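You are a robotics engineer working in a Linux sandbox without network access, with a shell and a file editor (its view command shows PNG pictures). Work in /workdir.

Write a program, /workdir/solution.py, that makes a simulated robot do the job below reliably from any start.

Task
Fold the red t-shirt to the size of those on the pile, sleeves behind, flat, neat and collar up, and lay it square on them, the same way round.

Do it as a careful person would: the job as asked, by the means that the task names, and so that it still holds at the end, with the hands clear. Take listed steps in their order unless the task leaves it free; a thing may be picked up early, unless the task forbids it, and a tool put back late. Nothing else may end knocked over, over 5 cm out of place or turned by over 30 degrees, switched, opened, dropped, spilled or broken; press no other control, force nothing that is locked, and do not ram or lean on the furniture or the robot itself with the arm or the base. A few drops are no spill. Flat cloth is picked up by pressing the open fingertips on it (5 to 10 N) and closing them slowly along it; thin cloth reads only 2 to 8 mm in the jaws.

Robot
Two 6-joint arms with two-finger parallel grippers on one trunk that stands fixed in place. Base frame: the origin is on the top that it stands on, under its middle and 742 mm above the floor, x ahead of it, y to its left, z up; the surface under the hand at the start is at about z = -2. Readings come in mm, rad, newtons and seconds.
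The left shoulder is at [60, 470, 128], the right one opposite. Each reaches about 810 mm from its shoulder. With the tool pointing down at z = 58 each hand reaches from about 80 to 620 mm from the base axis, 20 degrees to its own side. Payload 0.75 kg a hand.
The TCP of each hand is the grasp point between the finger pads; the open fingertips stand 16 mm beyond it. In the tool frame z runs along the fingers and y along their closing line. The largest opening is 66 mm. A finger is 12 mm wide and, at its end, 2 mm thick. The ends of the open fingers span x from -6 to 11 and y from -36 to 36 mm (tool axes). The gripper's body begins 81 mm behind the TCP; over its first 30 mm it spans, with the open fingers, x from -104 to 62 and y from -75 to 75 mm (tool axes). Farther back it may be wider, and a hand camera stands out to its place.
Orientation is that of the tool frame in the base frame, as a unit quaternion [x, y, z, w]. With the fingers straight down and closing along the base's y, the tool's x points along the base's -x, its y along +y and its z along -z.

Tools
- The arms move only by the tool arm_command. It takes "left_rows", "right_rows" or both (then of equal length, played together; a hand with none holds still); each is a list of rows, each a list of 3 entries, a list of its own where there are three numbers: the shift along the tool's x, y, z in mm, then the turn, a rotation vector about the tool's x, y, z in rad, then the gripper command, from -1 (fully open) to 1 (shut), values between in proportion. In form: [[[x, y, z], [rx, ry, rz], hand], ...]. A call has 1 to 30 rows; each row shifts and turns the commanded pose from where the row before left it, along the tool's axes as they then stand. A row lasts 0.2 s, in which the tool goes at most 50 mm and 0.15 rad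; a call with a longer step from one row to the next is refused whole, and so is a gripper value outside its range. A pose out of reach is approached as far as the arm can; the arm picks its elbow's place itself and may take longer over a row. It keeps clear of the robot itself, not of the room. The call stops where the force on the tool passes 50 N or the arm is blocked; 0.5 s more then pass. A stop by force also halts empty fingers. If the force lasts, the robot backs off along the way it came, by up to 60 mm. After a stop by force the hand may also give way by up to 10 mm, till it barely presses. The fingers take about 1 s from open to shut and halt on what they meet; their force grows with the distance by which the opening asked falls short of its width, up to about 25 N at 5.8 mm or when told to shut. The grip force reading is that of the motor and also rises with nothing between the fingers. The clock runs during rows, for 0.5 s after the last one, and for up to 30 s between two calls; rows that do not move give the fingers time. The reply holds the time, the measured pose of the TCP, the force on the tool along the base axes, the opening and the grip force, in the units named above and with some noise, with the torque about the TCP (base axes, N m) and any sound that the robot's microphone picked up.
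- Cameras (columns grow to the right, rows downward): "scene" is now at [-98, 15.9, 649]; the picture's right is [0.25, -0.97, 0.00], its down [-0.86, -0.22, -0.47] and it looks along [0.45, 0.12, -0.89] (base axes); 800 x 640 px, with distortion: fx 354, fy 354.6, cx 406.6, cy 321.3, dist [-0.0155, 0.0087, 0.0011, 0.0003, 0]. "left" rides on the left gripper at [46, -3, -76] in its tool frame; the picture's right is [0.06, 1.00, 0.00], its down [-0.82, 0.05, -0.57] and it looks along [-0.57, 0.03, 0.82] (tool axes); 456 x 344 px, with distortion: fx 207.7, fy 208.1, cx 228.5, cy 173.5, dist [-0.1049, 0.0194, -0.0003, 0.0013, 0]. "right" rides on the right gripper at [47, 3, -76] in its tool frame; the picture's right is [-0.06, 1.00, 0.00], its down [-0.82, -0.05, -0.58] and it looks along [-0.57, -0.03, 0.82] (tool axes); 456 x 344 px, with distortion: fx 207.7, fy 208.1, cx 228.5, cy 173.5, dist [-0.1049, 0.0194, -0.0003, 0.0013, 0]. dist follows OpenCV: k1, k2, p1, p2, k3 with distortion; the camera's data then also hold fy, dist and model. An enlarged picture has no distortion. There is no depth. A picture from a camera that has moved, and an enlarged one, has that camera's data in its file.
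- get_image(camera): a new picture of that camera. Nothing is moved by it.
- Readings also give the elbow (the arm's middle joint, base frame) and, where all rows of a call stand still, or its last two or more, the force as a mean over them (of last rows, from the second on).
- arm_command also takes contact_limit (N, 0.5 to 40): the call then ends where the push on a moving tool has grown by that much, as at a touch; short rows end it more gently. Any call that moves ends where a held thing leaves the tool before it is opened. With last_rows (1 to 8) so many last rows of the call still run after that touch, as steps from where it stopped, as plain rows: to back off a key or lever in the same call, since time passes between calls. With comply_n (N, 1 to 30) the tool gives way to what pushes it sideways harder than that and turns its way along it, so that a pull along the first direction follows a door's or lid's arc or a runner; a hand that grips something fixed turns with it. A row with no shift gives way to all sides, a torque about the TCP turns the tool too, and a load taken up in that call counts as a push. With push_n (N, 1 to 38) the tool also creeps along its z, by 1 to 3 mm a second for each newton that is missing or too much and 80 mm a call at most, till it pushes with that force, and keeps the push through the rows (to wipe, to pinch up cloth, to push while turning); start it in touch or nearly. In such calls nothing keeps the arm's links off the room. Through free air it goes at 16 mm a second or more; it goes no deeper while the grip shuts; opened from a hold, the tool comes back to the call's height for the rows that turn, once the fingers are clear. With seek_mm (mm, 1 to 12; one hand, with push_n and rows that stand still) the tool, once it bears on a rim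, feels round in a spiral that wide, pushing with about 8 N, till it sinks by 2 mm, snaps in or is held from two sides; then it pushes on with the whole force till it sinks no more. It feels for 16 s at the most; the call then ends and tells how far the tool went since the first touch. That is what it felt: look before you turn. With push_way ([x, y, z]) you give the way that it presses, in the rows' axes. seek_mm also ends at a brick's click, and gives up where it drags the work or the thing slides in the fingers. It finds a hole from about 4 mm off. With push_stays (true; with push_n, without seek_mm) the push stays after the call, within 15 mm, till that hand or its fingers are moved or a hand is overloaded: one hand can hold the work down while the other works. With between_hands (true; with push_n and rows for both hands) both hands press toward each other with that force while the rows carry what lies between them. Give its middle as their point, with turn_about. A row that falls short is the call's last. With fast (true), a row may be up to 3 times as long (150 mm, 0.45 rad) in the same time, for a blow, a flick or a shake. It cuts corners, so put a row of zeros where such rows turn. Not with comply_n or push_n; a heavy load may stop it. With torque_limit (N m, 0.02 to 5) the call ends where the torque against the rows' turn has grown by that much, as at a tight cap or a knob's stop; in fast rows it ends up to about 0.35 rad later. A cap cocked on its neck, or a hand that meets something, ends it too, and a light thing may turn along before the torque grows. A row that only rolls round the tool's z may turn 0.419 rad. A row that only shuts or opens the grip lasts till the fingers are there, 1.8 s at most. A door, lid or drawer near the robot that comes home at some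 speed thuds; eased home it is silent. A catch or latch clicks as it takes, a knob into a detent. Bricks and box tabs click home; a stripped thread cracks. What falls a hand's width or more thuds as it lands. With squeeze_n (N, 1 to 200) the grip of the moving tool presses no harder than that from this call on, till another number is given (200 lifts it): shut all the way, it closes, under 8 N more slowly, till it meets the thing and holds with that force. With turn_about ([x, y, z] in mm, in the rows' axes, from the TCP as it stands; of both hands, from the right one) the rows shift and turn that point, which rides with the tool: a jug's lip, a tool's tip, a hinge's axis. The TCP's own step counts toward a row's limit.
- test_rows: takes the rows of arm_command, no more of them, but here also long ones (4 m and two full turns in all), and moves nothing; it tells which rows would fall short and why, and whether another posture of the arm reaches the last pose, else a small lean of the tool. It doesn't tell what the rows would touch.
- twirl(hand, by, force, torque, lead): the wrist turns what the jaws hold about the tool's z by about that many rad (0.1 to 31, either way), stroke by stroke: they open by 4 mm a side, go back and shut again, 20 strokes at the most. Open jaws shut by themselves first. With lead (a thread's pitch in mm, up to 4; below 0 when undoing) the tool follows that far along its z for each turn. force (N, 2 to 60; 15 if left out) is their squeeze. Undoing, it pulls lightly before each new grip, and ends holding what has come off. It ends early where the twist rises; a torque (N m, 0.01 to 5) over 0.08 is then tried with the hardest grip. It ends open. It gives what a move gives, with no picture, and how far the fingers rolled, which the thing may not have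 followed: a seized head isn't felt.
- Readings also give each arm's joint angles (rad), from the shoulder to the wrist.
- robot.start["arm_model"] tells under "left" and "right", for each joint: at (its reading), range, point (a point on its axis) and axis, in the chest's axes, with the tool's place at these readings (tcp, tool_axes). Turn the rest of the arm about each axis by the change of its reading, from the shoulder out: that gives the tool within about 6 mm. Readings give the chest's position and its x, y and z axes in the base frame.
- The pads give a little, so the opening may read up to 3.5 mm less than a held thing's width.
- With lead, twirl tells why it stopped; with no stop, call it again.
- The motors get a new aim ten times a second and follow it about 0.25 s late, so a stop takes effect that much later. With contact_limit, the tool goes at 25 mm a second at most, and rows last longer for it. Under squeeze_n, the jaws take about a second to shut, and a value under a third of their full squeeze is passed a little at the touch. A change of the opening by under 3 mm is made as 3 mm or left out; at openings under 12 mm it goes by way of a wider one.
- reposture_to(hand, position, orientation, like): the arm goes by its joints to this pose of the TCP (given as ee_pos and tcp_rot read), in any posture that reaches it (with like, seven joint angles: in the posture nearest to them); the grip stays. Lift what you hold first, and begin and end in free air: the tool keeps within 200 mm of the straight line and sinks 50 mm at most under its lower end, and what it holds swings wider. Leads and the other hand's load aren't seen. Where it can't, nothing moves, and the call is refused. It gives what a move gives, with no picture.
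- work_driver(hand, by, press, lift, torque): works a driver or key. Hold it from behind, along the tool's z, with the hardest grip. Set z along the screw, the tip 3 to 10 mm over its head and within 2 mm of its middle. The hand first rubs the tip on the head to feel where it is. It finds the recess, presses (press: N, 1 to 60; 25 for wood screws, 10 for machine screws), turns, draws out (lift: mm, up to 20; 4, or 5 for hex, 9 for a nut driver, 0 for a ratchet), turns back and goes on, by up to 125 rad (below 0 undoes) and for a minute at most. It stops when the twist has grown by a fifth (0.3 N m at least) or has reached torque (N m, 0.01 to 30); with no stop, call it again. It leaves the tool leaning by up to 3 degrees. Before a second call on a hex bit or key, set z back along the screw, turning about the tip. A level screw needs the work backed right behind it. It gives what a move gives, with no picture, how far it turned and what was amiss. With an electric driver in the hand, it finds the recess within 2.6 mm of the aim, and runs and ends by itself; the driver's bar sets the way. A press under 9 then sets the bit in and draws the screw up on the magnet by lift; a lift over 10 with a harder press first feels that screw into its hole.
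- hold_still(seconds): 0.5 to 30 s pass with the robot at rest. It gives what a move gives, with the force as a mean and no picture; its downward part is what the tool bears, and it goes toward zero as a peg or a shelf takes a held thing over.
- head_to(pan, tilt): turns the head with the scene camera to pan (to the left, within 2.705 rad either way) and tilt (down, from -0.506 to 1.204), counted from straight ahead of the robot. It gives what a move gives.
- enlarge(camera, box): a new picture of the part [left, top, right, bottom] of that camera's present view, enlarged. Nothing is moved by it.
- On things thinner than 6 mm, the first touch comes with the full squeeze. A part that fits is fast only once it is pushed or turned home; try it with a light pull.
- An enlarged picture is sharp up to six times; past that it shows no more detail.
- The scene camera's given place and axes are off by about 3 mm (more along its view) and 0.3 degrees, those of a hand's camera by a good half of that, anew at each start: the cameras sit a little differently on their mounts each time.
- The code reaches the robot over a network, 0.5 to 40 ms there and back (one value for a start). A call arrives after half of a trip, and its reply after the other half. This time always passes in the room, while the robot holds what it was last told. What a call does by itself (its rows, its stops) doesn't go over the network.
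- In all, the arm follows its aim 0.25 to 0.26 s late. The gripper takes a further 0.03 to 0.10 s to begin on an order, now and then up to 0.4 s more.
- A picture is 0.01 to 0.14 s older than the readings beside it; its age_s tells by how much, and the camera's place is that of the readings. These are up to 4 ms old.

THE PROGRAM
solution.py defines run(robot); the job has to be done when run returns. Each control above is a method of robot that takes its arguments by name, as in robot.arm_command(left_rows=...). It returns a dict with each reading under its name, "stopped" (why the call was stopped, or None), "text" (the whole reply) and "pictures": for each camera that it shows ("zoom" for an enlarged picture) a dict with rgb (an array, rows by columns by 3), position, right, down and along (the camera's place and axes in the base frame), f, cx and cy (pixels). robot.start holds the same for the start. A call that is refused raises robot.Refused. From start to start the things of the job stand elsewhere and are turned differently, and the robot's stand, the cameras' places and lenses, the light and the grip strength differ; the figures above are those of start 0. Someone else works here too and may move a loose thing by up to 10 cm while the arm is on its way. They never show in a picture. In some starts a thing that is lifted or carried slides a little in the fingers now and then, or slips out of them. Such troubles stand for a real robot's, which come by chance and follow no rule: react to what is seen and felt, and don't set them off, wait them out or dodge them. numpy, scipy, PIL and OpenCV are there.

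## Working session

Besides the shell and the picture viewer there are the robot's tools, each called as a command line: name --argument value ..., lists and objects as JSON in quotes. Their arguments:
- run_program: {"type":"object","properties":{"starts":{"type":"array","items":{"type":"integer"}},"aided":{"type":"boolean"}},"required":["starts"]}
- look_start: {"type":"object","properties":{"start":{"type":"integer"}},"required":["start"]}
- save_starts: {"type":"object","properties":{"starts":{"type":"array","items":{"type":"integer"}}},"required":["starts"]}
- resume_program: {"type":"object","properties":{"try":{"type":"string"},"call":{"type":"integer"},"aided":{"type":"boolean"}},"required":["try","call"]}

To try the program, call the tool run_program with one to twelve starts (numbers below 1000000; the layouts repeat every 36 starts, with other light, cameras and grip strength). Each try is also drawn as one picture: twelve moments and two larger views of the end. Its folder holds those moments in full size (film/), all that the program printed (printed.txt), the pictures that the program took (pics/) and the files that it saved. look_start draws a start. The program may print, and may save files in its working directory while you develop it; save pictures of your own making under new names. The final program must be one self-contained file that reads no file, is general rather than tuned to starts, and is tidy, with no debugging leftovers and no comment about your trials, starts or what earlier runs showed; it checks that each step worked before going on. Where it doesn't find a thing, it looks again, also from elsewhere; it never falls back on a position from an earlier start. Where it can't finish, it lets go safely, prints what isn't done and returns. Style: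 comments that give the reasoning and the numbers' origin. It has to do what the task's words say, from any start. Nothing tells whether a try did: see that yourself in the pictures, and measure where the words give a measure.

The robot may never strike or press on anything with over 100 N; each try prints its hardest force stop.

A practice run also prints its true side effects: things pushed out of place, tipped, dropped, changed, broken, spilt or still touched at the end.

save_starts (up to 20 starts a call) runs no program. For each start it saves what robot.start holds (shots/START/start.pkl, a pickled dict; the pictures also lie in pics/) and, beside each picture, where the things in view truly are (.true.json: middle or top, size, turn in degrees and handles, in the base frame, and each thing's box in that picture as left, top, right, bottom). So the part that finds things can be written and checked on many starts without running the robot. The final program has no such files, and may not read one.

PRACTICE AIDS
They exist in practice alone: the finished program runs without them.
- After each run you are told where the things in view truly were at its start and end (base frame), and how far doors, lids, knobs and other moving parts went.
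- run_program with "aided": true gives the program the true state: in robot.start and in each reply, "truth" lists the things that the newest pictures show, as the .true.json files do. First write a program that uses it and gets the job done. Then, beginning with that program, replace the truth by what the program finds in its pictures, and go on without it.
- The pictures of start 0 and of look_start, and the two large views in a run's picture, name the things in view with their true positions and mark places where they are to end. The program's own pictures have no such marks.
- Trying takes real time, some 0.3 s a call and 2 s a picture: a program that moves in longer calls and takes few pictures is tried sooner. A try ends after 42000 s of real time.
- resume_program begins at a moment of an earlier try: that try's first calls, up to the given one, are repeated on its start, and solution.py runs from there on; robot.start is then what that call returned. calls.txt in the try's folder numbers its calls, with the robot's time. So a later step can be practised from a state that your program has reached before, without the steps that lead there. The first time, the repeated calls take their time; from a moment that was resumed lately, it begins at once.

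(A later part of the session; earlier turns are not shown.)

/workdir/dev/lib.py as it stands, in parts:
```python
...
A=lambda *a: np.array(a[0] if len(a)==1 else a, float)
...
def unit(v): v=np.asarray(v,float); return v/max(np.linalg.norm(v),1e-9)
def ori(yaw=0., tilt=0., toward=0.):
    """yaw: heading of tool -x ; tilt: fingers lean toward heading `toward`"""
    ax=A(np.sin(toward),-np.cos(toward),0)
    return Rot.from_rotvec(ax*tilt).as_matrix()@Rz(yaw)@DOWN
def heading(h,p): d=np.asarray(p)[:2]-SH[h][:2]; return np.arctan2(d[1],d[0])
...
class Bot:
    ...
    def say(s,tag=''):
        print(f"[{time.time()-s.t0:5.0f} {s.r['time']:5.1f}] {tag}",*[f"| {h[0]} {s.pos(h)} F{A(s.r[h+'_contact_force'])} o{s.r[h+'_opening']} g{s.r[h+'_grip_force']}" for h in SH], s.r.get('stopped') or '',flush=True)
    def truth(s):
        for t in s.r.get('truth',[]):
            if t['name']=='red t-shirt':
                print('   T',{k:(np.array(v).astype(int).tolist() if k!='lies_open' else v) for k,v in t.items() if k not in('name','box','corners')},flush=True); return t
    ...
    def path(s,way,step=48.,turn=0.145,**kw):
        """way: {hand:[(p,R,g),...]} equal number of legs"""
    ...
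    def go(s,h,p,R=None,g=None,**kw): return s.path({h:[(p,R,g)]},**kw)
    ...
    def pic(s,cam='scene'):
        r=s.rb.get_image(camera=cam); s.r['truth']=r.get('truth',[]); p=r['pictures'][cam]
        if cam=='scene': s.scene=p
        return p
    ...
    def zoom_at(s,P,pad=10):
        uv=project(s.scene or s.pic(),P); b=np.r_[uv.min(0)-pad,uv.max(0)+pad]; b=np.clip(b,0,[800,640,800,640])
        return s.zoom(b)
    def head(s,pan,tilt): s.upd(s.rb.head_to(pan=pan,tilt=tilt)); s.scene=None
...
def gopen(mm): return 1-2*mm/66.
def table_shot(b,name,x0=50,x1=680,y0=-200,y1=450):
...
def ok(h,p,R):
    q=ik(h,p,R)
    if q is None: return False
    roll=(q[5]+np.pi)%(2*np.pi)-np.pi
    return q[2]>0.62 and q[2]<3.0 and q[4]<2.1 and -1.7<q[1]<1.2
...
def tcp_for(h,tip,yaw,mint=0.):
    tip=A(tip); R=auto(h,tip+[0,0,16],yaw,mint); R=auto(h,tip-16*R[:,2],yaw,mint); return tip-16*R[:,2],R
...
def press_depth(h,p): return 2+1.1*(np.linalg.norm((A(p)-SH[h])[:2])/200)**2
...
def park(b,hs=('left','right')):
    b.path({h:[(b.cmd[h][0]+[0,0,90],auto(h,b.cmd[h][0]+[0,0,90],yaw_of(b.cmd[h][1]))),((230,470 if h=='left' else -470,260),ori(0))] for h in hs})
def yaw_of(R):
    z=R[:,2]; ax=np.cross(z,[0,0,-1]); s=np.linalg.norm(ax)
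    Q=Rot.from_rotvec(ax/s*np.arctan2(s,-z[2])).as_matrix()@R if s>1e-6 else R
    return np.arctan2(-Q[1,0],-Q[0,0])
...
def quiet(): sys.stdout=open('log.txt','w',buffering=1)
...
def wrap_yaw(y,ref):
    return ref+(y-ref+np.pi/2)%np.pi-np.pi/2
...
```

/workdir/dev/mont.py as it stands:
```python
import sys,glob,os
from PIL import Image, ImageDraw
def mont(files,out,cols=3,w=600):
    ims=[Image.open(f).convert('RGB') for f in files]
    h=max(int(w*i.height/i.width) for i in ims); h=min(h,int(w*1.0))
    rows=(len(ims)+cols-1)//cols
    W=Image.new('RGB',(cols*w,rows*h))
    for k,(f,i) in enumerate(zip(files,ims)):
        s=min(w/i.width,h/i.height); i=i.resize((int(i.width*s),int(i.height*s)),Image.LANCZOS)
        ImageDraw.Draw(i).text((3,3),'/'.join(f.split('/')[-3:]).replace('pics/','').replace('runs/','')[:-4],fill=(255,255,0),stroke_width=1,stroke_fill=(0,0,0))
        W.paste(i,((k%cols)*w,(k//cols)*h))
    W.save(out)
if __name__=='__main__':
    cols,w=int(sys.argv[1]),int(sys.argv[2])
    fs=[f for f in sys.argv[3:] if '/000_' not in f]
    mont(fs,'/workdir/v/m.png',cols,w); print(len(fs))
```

```bash
cd /workdir && cat >> dev/lib.py <<'E'

def lev(h,tip,c,mint=0.):
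    """closing line level along heading c, fingers leaning away from the shoulder as little as possible"""
    tip=A(tip); hd=heading(h,tip); yaw=wrap_yaw(c-np.pi/2,hd)
    for t in np.arange(mint,1.2,0.02):
        R=ori(yaw,t,yaw)
        if ok(h,tip-16*R[:,2],R) and ok(h,tip-16*R[:,2]+[0,0,40],R): return tip-16*R[:,2],R
    print('UNREACH lev',h,tip); return tip-16*R[:,2],R
def pinch2(b,pts,cs,zt,opening=30,hover=25,high=90,mint=0.,extra=0,pics=False):
    hs=list(pts); w={}
    for h in hs:
        p,R=lev(h,[*pts[h][:2],zt],cs[h],mint)
        w[h]=[(p+[0,0,high]-R[:,2]*[40,40,0],R,gopen(opening)),(p+[0,0,hover],R)]
    b.path(w)
    if pics:
        for h in hs: b.pic(h)
    left=list(hs)
    for it in range(6):
        r=b.path({h:[(b.cmd[h][0]*[1,1,0]+[0,0,zt-5],)] for h in left},step=5,contact_limit=5)
        if not r['stopped']: break
        left=[h for h in left if h+' hand' not in r['stopped']]
        if not left: break
    b.say('touch')
    b.path({h:[(b.cmd[h][0]-[0,0,extra+press_depth(h,b.cmd[h][0])],),(None,None,1)] for h in hs},squeeze_n=24); b.say('shut')
def tip_of(b,h): return b.cmd[h][0]+16*b.cmd[h][1][:,2]
def arc(b,dst,rise=.33,zend=18,step=30,mint=0.,zt=-5):
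    w={}
    for h in dst:
        src=tip_of(b,h); src[2]=zt; d=A(*dst[h][:2],zt); L=np.linalg.norm(d-src); yaw=yaw_of(b.cmd[h][1]); w[h]=[]
        for a in np.linspace(0,np.pi,8)[1:]:
            f=(1-np.cos(a))/2; w[h].append(tcp_for(h,src+(d-src)*f+[0,0,np.sin(a)*L*rise+zend*f+10*(1-f)],yaw,mint))
    b.path(w,step=step); b.say('arc')
def release(b,hs,op=25,back=70):
    b.path({h:[(None,None,gopen(op)),(b.cmd[h][0]-b.cmd[h][1][:,2]*back,)] for h in hs})
E
cat > solution.py <<'E'
import sys; sys.path.insert(0,'/workdir/dev')
from lib import *
def shot(b,n):
    z,t=table_shot(b,n,100,620,-170,390); return A(t['own_corners'])
def run(robot):
    quiet(); b=Bot(robot); zt=-5
    o=A(147,113,zt); u=A(1,-.022,0); v=A(.022,1,0); P=lambda a,c,z=0: o+a*u+c*v+[0,0,z]
    H=np.pi/2
    pinch2(b,{'left':P(412,152)},{'left':H},zt,pics=True)
    arc(b,{'left':P(412,20)},zend=12); release(b,['left']); park(b,['left']); oc=shot(b,'t1')
    # right side: cuff alone
    c=A(oc[2]); cuff=c+u*41+v*27
    pinch2(b,{'right':cuff},{'right':np.radians(-62)},zt,pics=True)
    arc(b,{'right':P(146,25)},zend=14,rise=.3); shot(b,'t2'); release(b,['right']); park(b,['right']); oc=shot(b,'t3')
    c=A(oc[3]); cuff=c+u*41-v*27
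    pinch2(b,{'left':cuff},{'left':np.radians(62)},zt,pics=True)
    arc(b,{'left':P(146,-25)},zend=20,rise=.3); shot(b,'t4'); release(b,['left']); park(b,['left']); oc=shot(b,'t5')
E
```

```text
(no output)
```

resume_program --try "012_start8" --call 24 --aided true

```text
start 8: the program ran to its end; ended at 91 s after 27 calls; force stops 0; side effects: none; picture: runs/014_start8/film.png
truly, at the start (base frame, mm): red t-shirt middle [311.0, 8.0, 20.0], its own corners (two of the hem, then the upper outer ends) [[321.0, 24.0, -4.0], [258.0, 3.0, -4.0], [218.0, -12.0, 0.0], [397.0, 57.0, -4.0]], the middle of its top edge [198.0, 31.0, -4.0], 24% lying open; folded green t-shirt middle [306.0, -364.0, 24.0]; folded blue t-shirt middle [309.0, -356.0, 5.0]
truly, at the end (base frame, mm): red t-shirt middle [359.0, 110.0, 5.0], its own corners (two of the hem, then the upper outer ends) [[557.0, 123.0, 12.0], [568.0, -7.0, 16.0], [321.0, 73.0, 19.0], [308.0, 143.0, 43.0]], the middle of its top edge [159.0, 125.0, -4.0], 54% lying open; folded green t-shirt middle [306.0, -364.0, 24.0]; folded blue t-shirt middle [309.0, -356.0, 5.0]; blue washing tub middle [558.0, 510.0, 30.0], turned -11.0 degrees
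```

```bash
cd /workdir && cat runs/014_start8/log.txt; ls runs/014_start8/pics; python dev/mont.py 3 420 runs/014_start8/t?.png
```

```text
[   23  50.0] touch | l [563.7 256.5  14.4] F[ 1.3 -0.4  5.5] o30.3 g0.1 | r [ 227.  -470.5  243.9] F[ 0.2  1.1 -0.9] o33.0 g0.0 stopped in row 8 (left hand): the force on the tool changed by as much as was asked; the commanded pose now lies on the row's line, as far along as the tool got
[   54  52.5] shut | l [564.4 251.2  13.9] F[ 6.8 -3.9  9.1] o2.0 g20.3 | r [ 227.  -470.5  243.9] F[-0.6 -0.3 -1.1] o33.0 g0.0 
[   73  54.6] arc | l [558.2 128.8  27.6] F[-9.1  6.3 -0.4] o1.9 g20.0 | r [ 227.  -470.5  243.9] F[-0.6  1.2 -1. ] o33.0 g0.0 
   T {'centre': [353, 104, 0], 'top_z': 29, 'own_corners': [[562, 131, 18], [561, -46, 4], [230, -122, 1], [284, 335, 13]], 'lies_open': 0.86, 'neck': [156, 120, 5]}
[  104  64.8] touch | l [229.5 471.3 259.2] F[-0.4  0.7 -2. ] o24.8 g0.0 | r [272.9 -95.   12.4] F[ 0.2 -0.6  2.9] o30.3 g0.2 stopped in row 8 (right hand): the force on the tool changed by as much as was asked; the commanded pose now lies on the row's line, as far along as the tool got
[  124  67.2] shut | l [229.5 471.3 259.2] F[-1.3  0.6 -1. ] o24.8 g0.0 | r [273.2 -91.7  12.3] F[-0.7 -0.2  8.3] o2.6 g20.4 
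[  148  70.5] arc | l [229.5 471.3 259.2] F[-1.2 -0.1 -2.1] o24.8 g0.1 | r [295.8 127.7  24. ] F[ -4.7 -11.4   0.4] o2.4 g20.2 
   T {'centre': [358, 130, 2], 'top_z': 32, 'own_corners': [[562, 131, 18], [569, -4, 15], [299, 91, 28], [284, 334, 13]], 'lies_open': 0.66, 'neck': [155, 121, -1]}
   T {'centre': [359, 128, 2], 'top_z': 30, 'own_corners': [[561, 131, 17], [568, -8, 16], [318, 70, 20], [284, 334, 13]], 'lies_open': 0.67, 'neck': [157, 120, -2]}
[  182  80.3] touch | l [333.7 303.3  14. ] F[ 0.5 -0.8  4.9] o29.9 g0.0 | r [ 225.6 -469.1  255.8] F[ 0.1  1.  -0.4] o25.3 g0.0 stopped in row 8 (left hand): the force on the tool changed by as much as was asked; the commanded pose now lies on the row's line, as far along as the tool got
[  202  82.7] shut | l [334.1 301.4  13.7] F[-0.8 -0.6  7.5] o2.0 g20.9 | r [ 225.6 -469.1  255.8] F[-1.4  0.7 -0.5] o25.3 g0.1 
[  236  86.0] arc | l [303.1  86.4  32.9] F[-4.3  4.9  1.3] o2.0 g20.4 | r [ 225.6 -469.1  255.8] F[-1.3  0.3 -2.1] o25.3 g0.1 
   T {'centre': [359, 108, 5], 'top_z': 43, 'own_corners': [[556, 122, 12], [568, -7, 16], [320, 70, 16], [305, 131, 43]], 'lies_open': 0.53, 'neck': [160, 125, -4]}
   T {'centre': [359, 110, 5], 'top_z': 44, 'own_corners': [[557, 123, 12], [568, -7, 16], [321, 73, 19], [308, 143, 43]], 'lies_open': 0.54, 'neck': [159, 125, -4]}
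032_zoom.json
032_zoom.png
034_left.json
034_left.png
042_scene.json
042_scene.png
043_zoom.json
043_zoom.png
045_right.json
045_right.png
051_zoom.json
051_zoom.png
055_zoom.json
055_zoom.png
057_left.json
057_left.png
062_zoom.json
062_zoom.png
066_zoom.json
066_zoom.png
5
```

View /workdir/v/m.png

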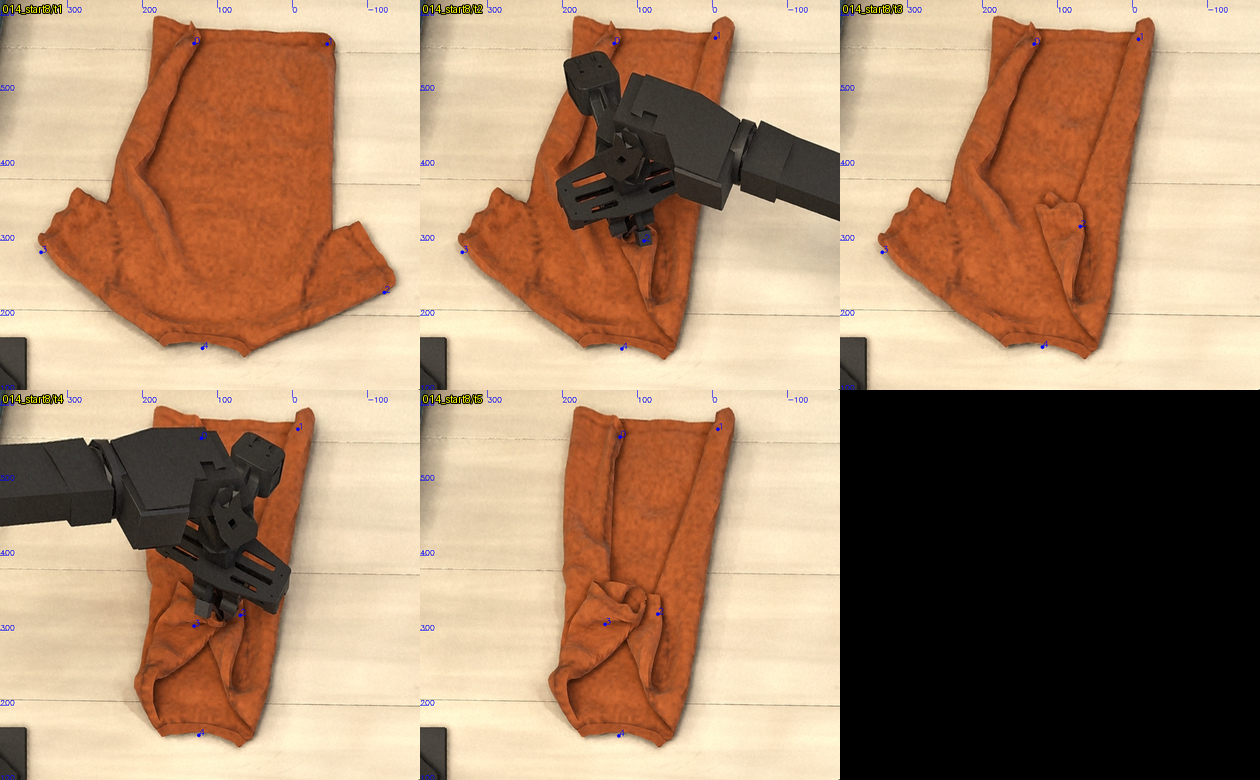

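```bash
cd /workdir && tail -3 runs/014_start8/calls.txt
cat > solution.py <<'E'
import sys; sys.path.insert(0,'/workdir/dev')
from lib import *
def shot(b,n):
    z,t=table_shot(b,n,80,620,-170,390); return A(t['own_corners'])
def side(b,p):
    tip=A(p)+[0,-230,90]; R=ori(1.4,1.0,1.4); b.go('right',tip,R,-1); b.pic('right')
def run(robot):
    quiet(); b=Bot(robot); zt=-5
    pinch2(b,{'left':(570,158),'right':(570,12)},{'left':np.radians(25),'right':np.radians(-30)},zt,pics=True,opening=34,hover=40,mint=.3,extra=2)
    arc(b,{'left':(185,190),'right':(185,50)},zend=25,rise=.3,mint=.5); shot(b,'t1'); release(b,['left','right']); park(b); shot(b,'t2')
    side(b,(270,110,0))
E
```

```text
49 87.8 s arm_command
50 90.5 s arm_command
51 90.5 s enlarge
```

resume_program --try "014_start8" --call 51 --aided true

```text
start 8: the program ran to its end; ended at 113 s after 14 calls; force stops 0; side effects: none; picture: runs/015_start8/film.png
truly, at the start (base frame, mm): red t-shirt middle [311.0, 8.0, 20.0], its own corners (two of the hem, then the upper outer ends) [[321.0, 24.0, -4.0], [258.0, 3.0, -4.0], [218.0, -12.0, 0.0], [397.0, 57.0, -4.0]], the middle of its top edge [198.0, 31.0, -4.0], 24% lying open; folded green t-shirt middle [306.0, -364.0, 24.0]; folded blue t-shirt middle [309.0, -356.0, 5.0]
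truly, at the end (base frame, mm): red t-shirt middle [267.0, 120.0, 9.0], its own corners (two of the hem, then the upper outer ends) [[159.0, 159.0, 0.0], [131.0, 29.0, 4.0], [323.0, 79.0, 17.0], [272.0, 142.0, 26.0]], the middle of its top edge [161.0, 119.0, -4.0], 30% lying open; folded blue t-shirt middle [309.0, -356.0, 5.0]; folded green t-shirt middle [306.0, -364.0, 24.0]; blue washing tub middle [558.0, 510.0, 30.0], turned -11.0 degrees
```

```bash
cd /workdir && cat runs/015_start8/log.txt; ls runs/015_start8/pics/*.png; python dev/mont.py 3 480 runs/015_start8/t?.png runs/015_start8/pics/*left.png runs/015_start8/pics/*right.png
```

```text
[   49  97.7] touch | l [568.1 164.2  20.3] F[-1.   1.1  2.1] o34.0 g0.1 | r [567.4   2.5  17.8] F[-7.7 -7.  -0.3] o34.3 g0.0 stopped in row 3 (right hand): the force on the tool changed by as much as was asked; the commanded pose now lies on the row's line, as far along as the tool got
[   91 100.3] shut | l [569.5 157.7  19.7] F[-3.9  1.1  7.8] o3.7 g20.5 | r [568.4   8.   16.1] F[-7.1 -5.4  5.9] o2.7 g20.5 
[  152 104.9] arc | l [185.5 196.7  35.7] F[ 0.5 -1.4  3.7] o3.6 g20.4 | r [189.2  42.9  39. ] F[ 0.8 -0.3  2.1] o2.7 g20.5 
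   T {'centre': [267, 120, 10], 'top_z': 42, 'own_corners': [[176, 163, 29], [189, 27, 34], [320, 80, 21], [268, 144, 24]], 'lies_open': 0.27, 'neck': [161, 119, -4]}
   T {'centre': [267, 120, 9], 'top_z': 39, 'own_corners': [[159, 159, 0], [131, 29, 4], [323, 79, 17], [272, 142, 26]], 'lies_open': 0.3, 'neck': [161, 119, -4]}
runs/015_start8/pics/067_zoom.png
runs/015_start8/pics/070_left.png
runs/015_start8/pics/071_right.png
runs/015_start8/pics/077_scene.png
runs/015_start8/pics/078_zoom.png
runs/015_start8/pics/081_zoom.png
runs/015_start8/pics/084_right.png
5
```

View /workdir/v/m.png

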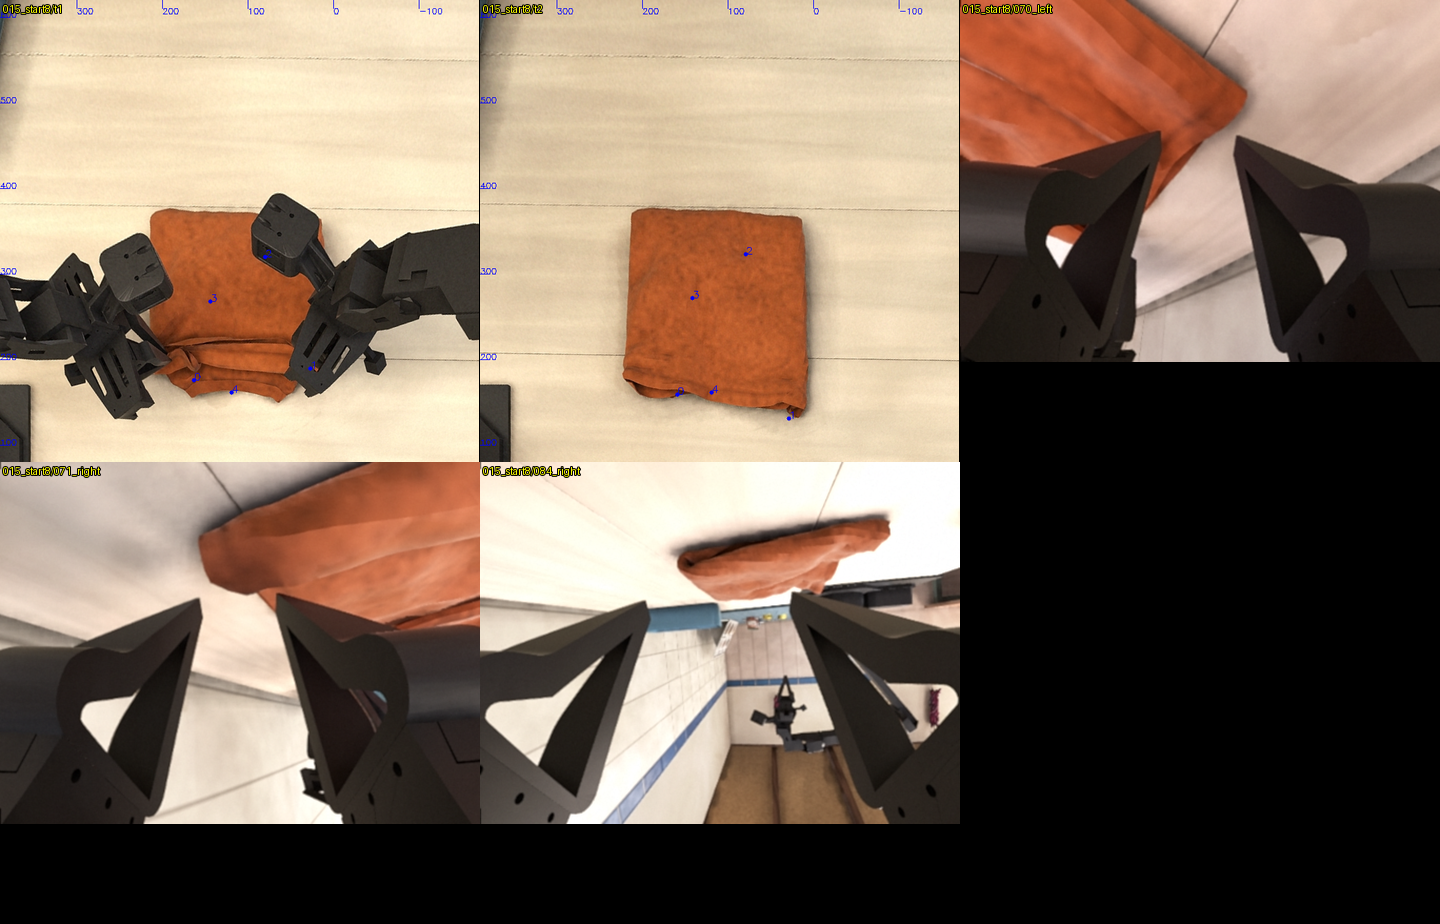

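```bash
cd /workdir && tail -2 runs/015_start8/calls.txt && python - <<'E'
import json,glob
for t in json.load(open(glob.glob('/workdir/shots/8/pics/*scene*.true.json')[0]))['things']: print(t)
E
cat > solution.py <<'E'
import sys; sys.path.insert(0,'/workdir/dev')
from lib import *
def shot(b,n):
    z,t=table_shot(b,n,130,480,-540,-190); print(b.r['truth'])
def side(b,p):
    tip=A(p)+[0,-230,90]; R=ori(1.4,1.0,1.4); b.go('right',tip,R,-1); b.pic('right')
def run(robot):
    quiet(); b=Bot(robot); zt=-5; b.go('right',(200,-100,150),ori(1.3)); b.head(-0.25,0.95); b.pic()
    g=[t for t in b.r['truth'] if 'green' in t['name']][0]; C=A(g['corners']); c=A(g['centre']); zp=g['top_z']
    C=C[np.argsort(C[:,0])]; near=C[:2].mean(0); far=C[2:].mean(0); u=unit((far-near)*[1,1,0]); near[2]=far[2]=zp; print(near,far,u)
    pinch2(b,{'right':(166,112)},{'right':np.radians(-3)},zt,pics=True,opening=44,hover=40,extra=2)
    yaw=np.arctan2(u[1],u[0])+np.pi/2; y0=yaw_of(b.cmd['right'][1])
    b.path({'right':[tcp_for('right',(200,112,100),y0),tcp_for('right',(300,112,230),y0),tcp_for('right',(300,112,310),y0)]},step=35); b.say('up'); b.zoom_at([(300,260,330),(300,-40,330),(300,110,0)]); b.truth()
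    s=near+u*12
    b.path({'right':[tcp_for('right',s+[0,0,280],yaw)]},step=35); b.say('over'); b.zoom_at([s+(0,150,300),s+(0,-150,300),s+(0,0,-40)]); b.truth()
    L=200; e=far-u*28; w=[tcp_for('right',s+[0,0,L],yaw)]
    for a in np.linspace(0,np.pi/2,7)[1:]: w.append(tcp_for('right',s+(e-s)*np.sin(a)+[0,0,15+(L-25)*np.cos(a)],yaw))
    b.path({'right':w},step=25); b.say('laid'); shot(b,'t1')
    release(b,['right'],op=36); b.go('right',(60,-680,260),ori(-1.)); shot(b,'t2')
E
```

```text
64 113.5 s arm_command
65 113.5 s get_image
{'name': 'red t-shirt', 'centre': [311.0, 8.0, 20.0], 'corners': [[211.0, 64.0, 2.0], [253.0, -94.0, 0.0], [375.0, -70.0, 26.0], [421.0, 86.0, 2.0]], 'top_z': 68.0, 'own_corners': [[321.0, 24.0, -4.0], [258.0, 3.0, -4.0], [218.0, -12.0, 0.0], [397.0, 57.0, -4.0]], 'lies_open': 0.24, 'neck': [198.0, 31.0, -4.0], 'box': [417, 241, 516, 366]}
{'name': 'folded green t-shirt', 'centre': [306.0, -364.0, 24.0], 'corners': [[175.0, -343.0, 25.0], [226.0, -472.0, 25.0], [423.0, -418.0, 30.0], [354.0, -245.0, 32.0]], 'top_z': 35.0, 'box': [600, 281, 737, 397]}
{'name': 'folded blue t-shirt', 'centre': [309.0, -356.0, 5.0], 'corners': [[180.0, -329.0, 8.0], [225.0, -460.0, 7.0], [422.0, -415.0, 11.0], [362.0, -240.0, 12.0]], 'top_z': 15.0, 'box': [593, 290, 644, 396]}
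```

resume_program --try "015_start8" --call 65 --aided true

```text
start 8: the program ran to its end; ended at 141 s after 16 calls; force stops 0; side effects: none; picture: runs/016_start8/film.png
truly, at the start (base frame, mm): red t-shirt middle [311.0, 8.0, 20.0], its own corners (two of the hem, then the upper outer ends) [[321.0, 24.0, -4.0], [258.0, 3.0, -4.0], [218.0, -12.0, 0.0], [397.0, 57.0, -4.0]], the middle of its top edge [198.0, 31.0, -4.0], 24% lying open; folded green t-shirt middle [306.0, -364.0, 24.0]; folded blue t-shirt middle [309.0, -356.0, 5.0]
truly, at the end (base frame, mm): red t-shirt middle [304.0, -377.0, 58.0], its own corners (two of the hem, then the upper outer ends) [[341.0, -310.0, 66.0], [328.0, -412.0, 82.0], [299.0, -434.0, 45.0], [278.0, -350.0, 70.0]], the middle of its top edge [348.0, -339.0, 58.0], 22% lying open; blue washing tub middle [558.0, 510.0, 30.0], turned -11.0 degrees; folded green t-shirt middle [306.0, -364.0, 24.0]
```

```bash
cd /workdir; cat runs/016_start8/log.txt | cut -c1-420; ls runs/016_start8/pics/*.png; python dev/mont.py 3 480 runs/016_start8/t?.png $(ls runs/016_start8/pics/*right.png | tail -1) $(ls runs/016_start8/pics/*zoom.png | tail -4)
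```

```text
[ 200.5 -407.5   35. ] [ 388.5 -331.5   35. ] [0.9 0.4 0. ]
[   21 121.6] touch | l [224.2 472.6 254.4] F[ 0.1 -1.3 -1. ] o24.7 g0.0 | r [167.4 113.6  18. ] F[ -2.2 -11.2  -0.1] o43.5 g0.0 stopped in row 11 (right hand): the force on the tool changed by as much as was asked; the commanded pose now lies on the row's line, as far along as the tool got
[   48 124.4] shut | l [224.2 472.6 254.4] F[ 0.4 -0.4  0. ] o24.7 g0.0 | r [171.2 115.1  13.7] F[-0.6 -5.8  8.8] o3.7 g21.2 
[   76 127.3] up | l [224.2 472.6 254.4] F[ 0.4 -0.4  0.1] o24.7 g0.1 | r [297.3 107.9 304.3] F[3.1 6.2 0.5] o3.7 g20.7 
   T {'centre': [306, 122, 183], 'top_z': 307, 'own_corners': [[250, 79, 226], [241, 68, 236], [351, 106, 138], [305, 159, 186]], 'lies_open': 0.15, 'neck': [297, 108, 274]}
[  110 130.8] over | l [224.2 472.6 254.4] F[ 0.   0.5 -1.2] o24.7 g0.1 | r [ 215.  -399.6  331.5] F[2.1 1.  2.4] o3.6 g20.5 
   T {'centre': [221, -421, 210], 'top_z': 332, 'own_corners': [[152, -443, 260], [160, -444, 282], [265, -453, 174], [225, -381, 200]], 'lies_open': 0.14, 'neck': [208, -420, 300]}
[  157 134.6] laid | l [224.2 472.6 254.4] F[ 0.2 -1.  -1. ] o24.7 g0.1 | r [ 364.8 -338.2   69.4] F[0.3 1.2 3.2] o3.7 g20.4 
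   T {'centre': [305, -379, 58], 'top_z': 118, 'own_corners': [[333, -323, 67], [328, -418, 81], [299, -435, 46], [280, -350, 69]], 'lies_open': 0.21, 'neck': [355, -353, 55]}
[{'name': 'red t-shirt', 'centre': [305.0, -379.0, 58.0], 'corners': [[203.0, -355.0, 65.0], [321.0, -489.0, 42.0], [423.0, -427.0, 55.0], [305.0, -269.0, 58.0]], 'top_z': 118.0, 'own_corners': [[333.0, -323.0, 67.0], [328.0, -418.0, 81.0], [299.0, -435.0, 46.0], [280.0, -350.0, 69.0]], 'lies_open': 0.21, 'neck': [355.0, -353.0, 55.0]}, {'name': 'folded green t-shirt', 'centre': [306.0, -364.0, 24.0], 'corners': [[17
   T {'centre': [304, -377, 58], 'top_z': 113, 'own_corners': [[341, -310, 66], [328, -412, 82], [299, -434, 45], [278, -350, 70]], 'lies_open': 0.22, 'neck': [348, -339, 58]}
[{'name': 'red t-shirt', 'centre': [304.0, -377.0, 58.0], 'corners': [[200.0, -356.0, 62.0], [321.0, -488.0, 42.0], [423.0, -425.0, 57.0], [311.0, -267.0, 70.0]], 'top_z': 113.0, 'own_corners': [[341.0, -310.0, 66.0], [328.0, -412.0, 82.0], [299.0, -434.0, 45.0], [278.0, -350.0, 70.0]], 'lies_open': 0.22, 'neck': [348.0, -339.0, 58.0]}, {'name': 'blue washing tub', 'centre': [558.0, 510.0, 30.0], 'size': [270.0, 220.
runs/016_start8/pics/086_right.png
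runs/016_start8/pics/089_scene.png
runs/016_start8/pics/091_right.png
runs/016_start8/pics/096_zoom.png
runs/016_start8/pics/098_zoom.png
runs/016_start8/pics/101_zoom.png
runs/016_start8/pics/104_zoom.png
7
```

View /workdir/v/m.png

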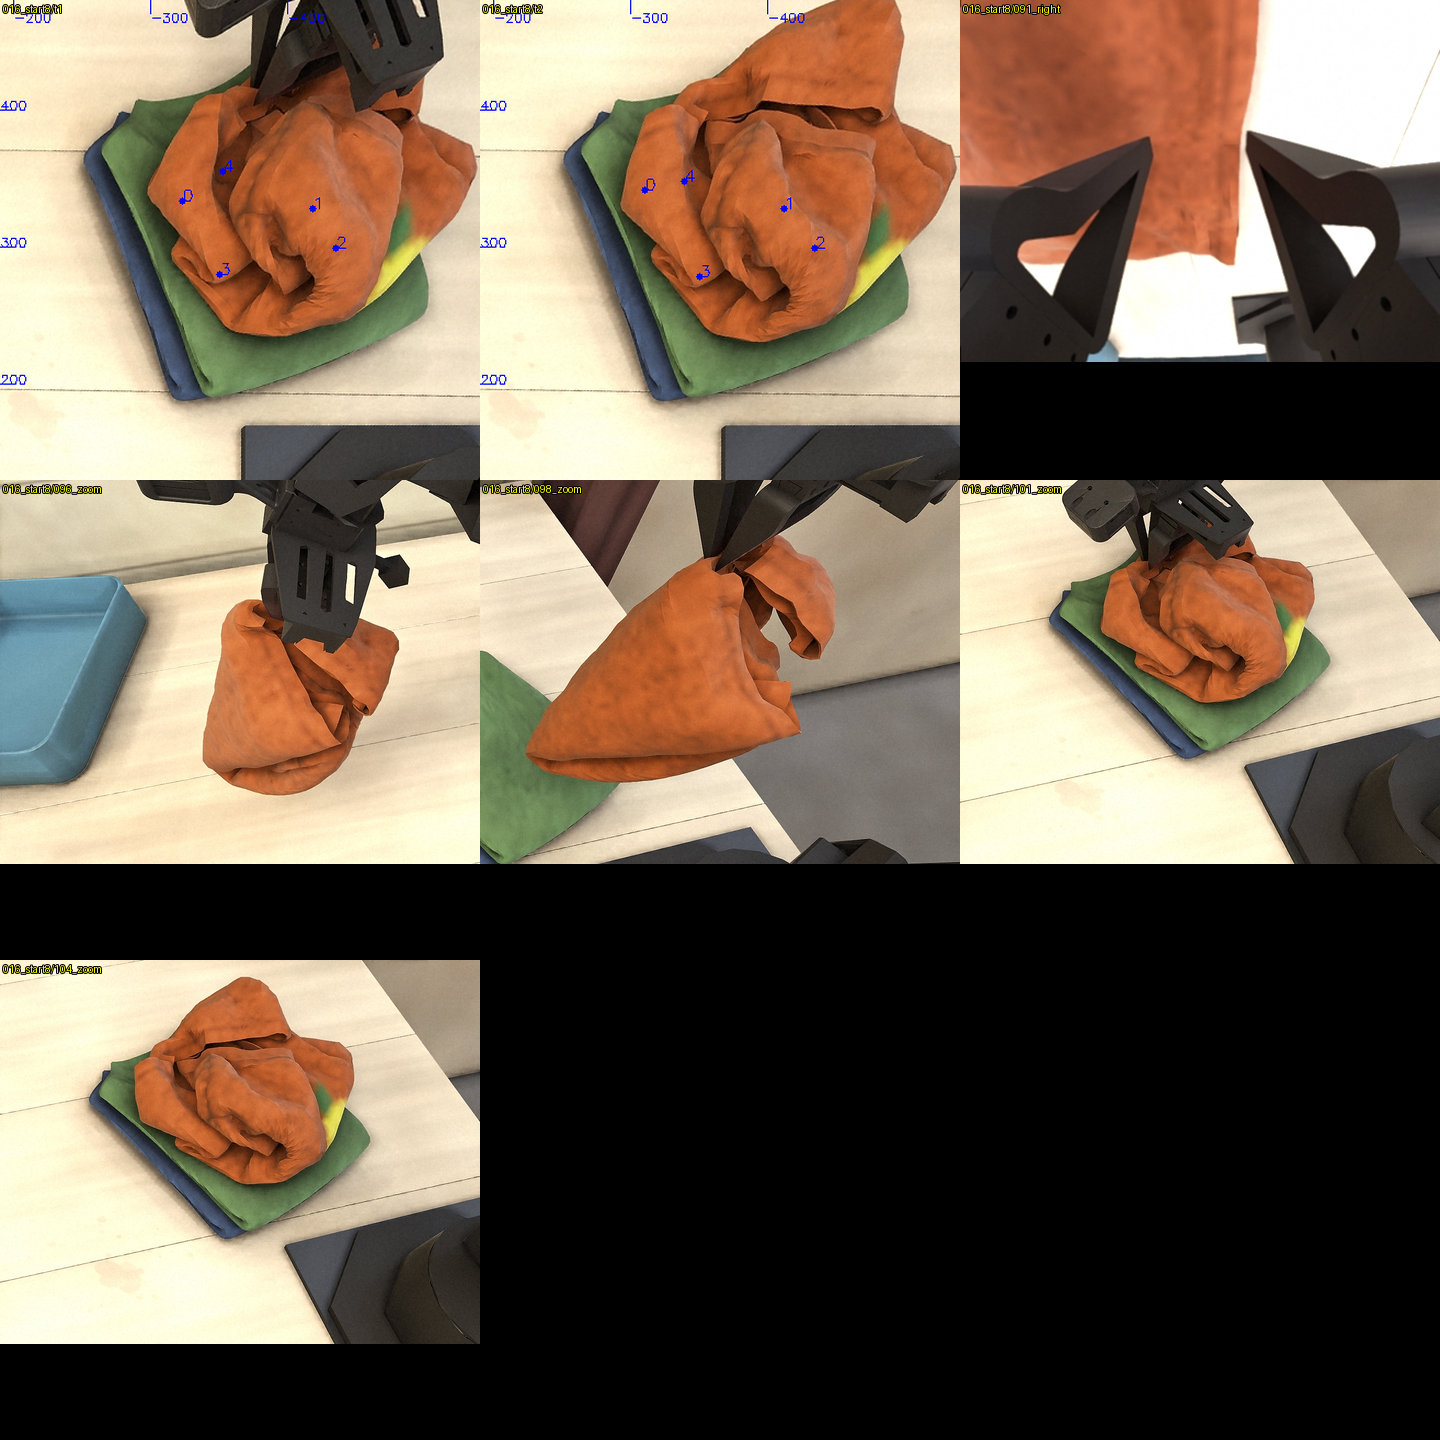

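```bash
cd /workdir
python - <<'E'
import json,glob,numpy as np,cv2
out=[]
for s in range(36):
    th={t['name']:t for t in json.load(open(glob.glob(f'shots/{s}/pics/*scene*.true.json')[0]))['things']}
    C=np.array(th['folded green t-shirt']['corners'])[:,:2]; c=np.array(th['folded green t-shirt']['centre'][:2])
    # axis: longer mid-line
    m=[(C[i]+C[(i+1)%4])/2 for i in range(4)]; a=m[2]-m[0]; b=m[3]-m[1]
    u=a if np.linalg.norm(a)>np.linalg.norm(b) else b; u=u/np.linalg.norm(u); u*=np.sign(u[0]); v=np.array([-u[1],u[0]])
    S=np.array([60,470]); d=lambda p:int(np.linalg.norm(p-S))
    out.append((d(c+u*75+v*60),s,c.astype(int).tolist(),int(np.degrees(np.arctan2(u[1],u[0]))),'near',d(c-u*95+v*60),'rightcorner',int(np.linalg.norm(c+u*90-v*70-[60,-470])),int(np.linalg.norm(c-u*95-v*60-[60,-470]))))
for o in sorted(out): print(*o)
E
```

```text
626 6 [182, -222] 25 near 679 rightcorner 323 164
626 16 [272, -209] 42 near 706 rightcorner 423 237
634 29 [167, -230] 23 near 681 rightcorner 302 153
638 0 [299, -169] 12 near 615 rightcorner 424 273
674 22 [264, -243] 24 near 703 rightcorner 373 194
677 14 [242, -192] -13 near 590 rightcorner 315 253
685 9 [385, -195] 25 near 685 rightcorner 502 320
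688 18 [96, -234] -21 near 613 rightcorner 166 228
702 10 [361, -219] 19 near 690 rightcorner 461 282
706 21 [252, -213] -17 near 609 rightcorner 304 242
707 7 [302, -283] 41 near 781 rightcorner 405 224
711 2 [182, -225] -28 near 601 rightcorner 219 236
711 3 [232, -246] -6 near 651 rightcorner 292 188
721 23 [160, -261] -17 near 645 rightcorner 200 180
725 1 [168, -260] -19 near 643 rightcorner 204 184
726 32 [272, -286] 17 near 734 rightcorner 349 170
727 15 [213, -263] -10 near 660 rightcorner 259 171
733 12 [370, -252] 20 near 726 rightcorner 457 273
736 11 [203, -258] -20 near 643 rightcorner 233 191
763 19 [223, -266] -28 near 647 rightcorner 231 203
764 34 [212, -276] -25 near 657 rightcorner 223 184
776 4 [328, -272] -7 near 694 rightcorner 366 224
784 35 [312, -356] 35 near 844 rightcorner 381 209
789 30 [294, -336] 11 near 776 rightcorner 346 162
794 25 [282, -297] -16 near 697 rightcorner 298 182
805 8 [306, -364] 22 near 825 rightcorner 363 181
845 28 [384, -338] 1 near 784 rightcorner 420 240
851 13 [345, -336] -13 near 754 rightcorner 358 203
871 26 [321, -345] -26 near 746 rightcorner 310 187
881 27 [363, -328] -31 near 741 rightcorner 344 237
919 17 [344, -420] -9 near 839 rightcorner 363 180
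926 33 [424, -422] 8 near 886 rightcorner 463 280
939 24 [392, -374] -34 near 794 rightcorner 367 241
955 20 [326, -415] -38 near 811 rightcorner 298 167
1004 5 [446, -407] -41 near 846 rightcorner 410 286
1052 31 [344, -530] -27 near 930 rightcorner 369 185
```

```bash
cd /workdir && cat > solution.py <<'E'
import sys; sys.path.insert(0,'/workdir/dev')
from lib import *
def shot(b,n):
    z,t=table_shot(b,n,130,480,-540,-190)
def run(robot):
    quiet(); b=Bot(robot); zt=-5; k=int(os.getcwd().split('/')[-1][:3])%2
    b.go('right',(200,-100,150),ori(1.3)); b.head(-0.25,0.95); b.pic()
    near=A(200.5,-407.5,35); far=A(388.5,-331.5,35); u=unit(far-near); v=A(-u[1],u[0],0); c=(near+far)/2; pa=np.arctan2(u[1],u[0])
    if k: p=(152,24); cl=np.radians(45); d=unit(u*105-v*90); turn=pa-np.radians(41)-np.radians(45)
    else: p=(350,26); cl=np.radians(-45); d=unit(-u*105-v*90); turn=pa-np.radians(139)+2*np.pi-np.radians(135)
    pinch2(b,{'right':p},{'right':cl},zt,pics=True,opening=50,hover=45,extra=2)
    y0=yaw_of(b.cmd['right'][1]); yaw=y0+turn; print(k,y0,yaw)
    m=A(265,105,0); p=A(*p,0)
    b.path({'right':[tcp_for('right',p+(m-p)*f+[0,0,z],y0) for f,z in((.2,100),(.7,230),(1,370))]},step=35); b.say('up'); b.zoom_at([(265,270,380),(265,-60,380),(265,110,0)]); b.truth()
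    s=c-d*115; m=A(*tip_of(b,'right'))
    b.path({'right':[tcp_for('right',m+(s+[0,0,340]-m)*f,y0+turn*f) for f in(.33,.66,1)]},step=35); b.say('over'); b.zoom_at([s+(0,170,360),s+(0,-170,360),s+(0,0,-40)]); b.truth()
    L=260; e=c+d*110; w=[tcp_for('right',s+[0,0,L],yaw)]
    for a in np.linspace(0,1,7)[1:]: w.append(tcp_for('right',s+(e-s)*(a+np.sin(a*np.pi/2))/2+[0,0,15+(L-25)*(1-a+np.cos(a*np.pi/2))/2],yaw))
    b.path({'right':w},step=25); b.say('laid'); shot(b,'t1')
    release(b,['right'],op=36); b.go('right',b.cmd['right'][0]+[0,0,100]);b.go('right',(160,-680,260),ori(.5)); shot(b,'t2')
E
```

```text
(no output)
```

resume_program --try "015_start8" --call 65 --aided true

```text
start 8: the program ran to its end; ended at 142 s after 17 calls; force stops 0; side effects: none; picture: runs/017_start8/film.png
truly, at the start (base frame, mm): red t-shirt middle [311.0, 8.0, 20.0], its own corners (two of the hem, then the upper outer ends) [[321.0, 24.0, -4.0], [258.0, 3.0, -4.0], [218.0, -12.0, 0.0], [397.0, 57.0, -4.0]], the middle of its top edge [198.0, 31.0, -4.0], 24% lying open; folded green t-shirt middle [306.0, -364.0, 24.0]; folded blue t-shirt middle [309.0, -356.0, 5.0]
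truly, at the end (base frame, mm): red t-shirt middle [239.0, -328.0, 43.0], its own corners (two of the hem, then the upper outer ends) [[181.0, -413.0, 82.0], [392.0, -379.0, 65.0], [165.0, -261.0, 9.0], [221.0, -273.0, 14.0]], the middle of its top edge [146.0, -283.0, -4.0], 27% lying open; folded green t-shirt middle [306.0, -364.0, 24.0]; blue washing tub middle [558.0, 510.0, 30.0], turned -11.0 degrees; folded blue t-shirt middle [309.0, -356.0, 4.0]
```

resume_program --try "015_start8" --call 65 --aided true

```text
start 8: the program ran to its end; ended at 143 s after 17 calls; force stops 0; side effects: none; picture: runs/018_start8/film.png
truly, at the start (base frame, mm): red t-shirt middle [311.0, 8.0, 20.0], its own corners (two of the hem, then the upper outer ends) [[321.0, 24.0, -4.0], [258.0, 3.0, -4.0], [218.0, -12.0, 0.0], [397.0, 57.0, -4.0]], the middle of its top edge [198.0, 31.0, -4.0], 24% lying open; folded green t-shirt middle [306.0, -364.0, 24.0]; folded blue t-shirt middle [309.0, -356.0, 5.0]
truly, at the end (base frame, mm): red t-shirt middle [297.0, -351.0, 53.0], its own corners (two of the hem, then the upper outer ends) [[386.0, -287.0, 37.0], [379.0, -387.0, 36.0], [262.0, -377.0, 44.0], [263.0, -261.0, 1.0]], the middle of its top edge [385.0, -299.0, 69.0], 26% lying open; folded green t-shirt middle [306.0, -364.0, 23.0]; blue washing tub middle [558.0, 510.0, 30.0], turned -11.0 degrees; folded blue t-shirt middle [309.0, -356.0, 4.0]
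```

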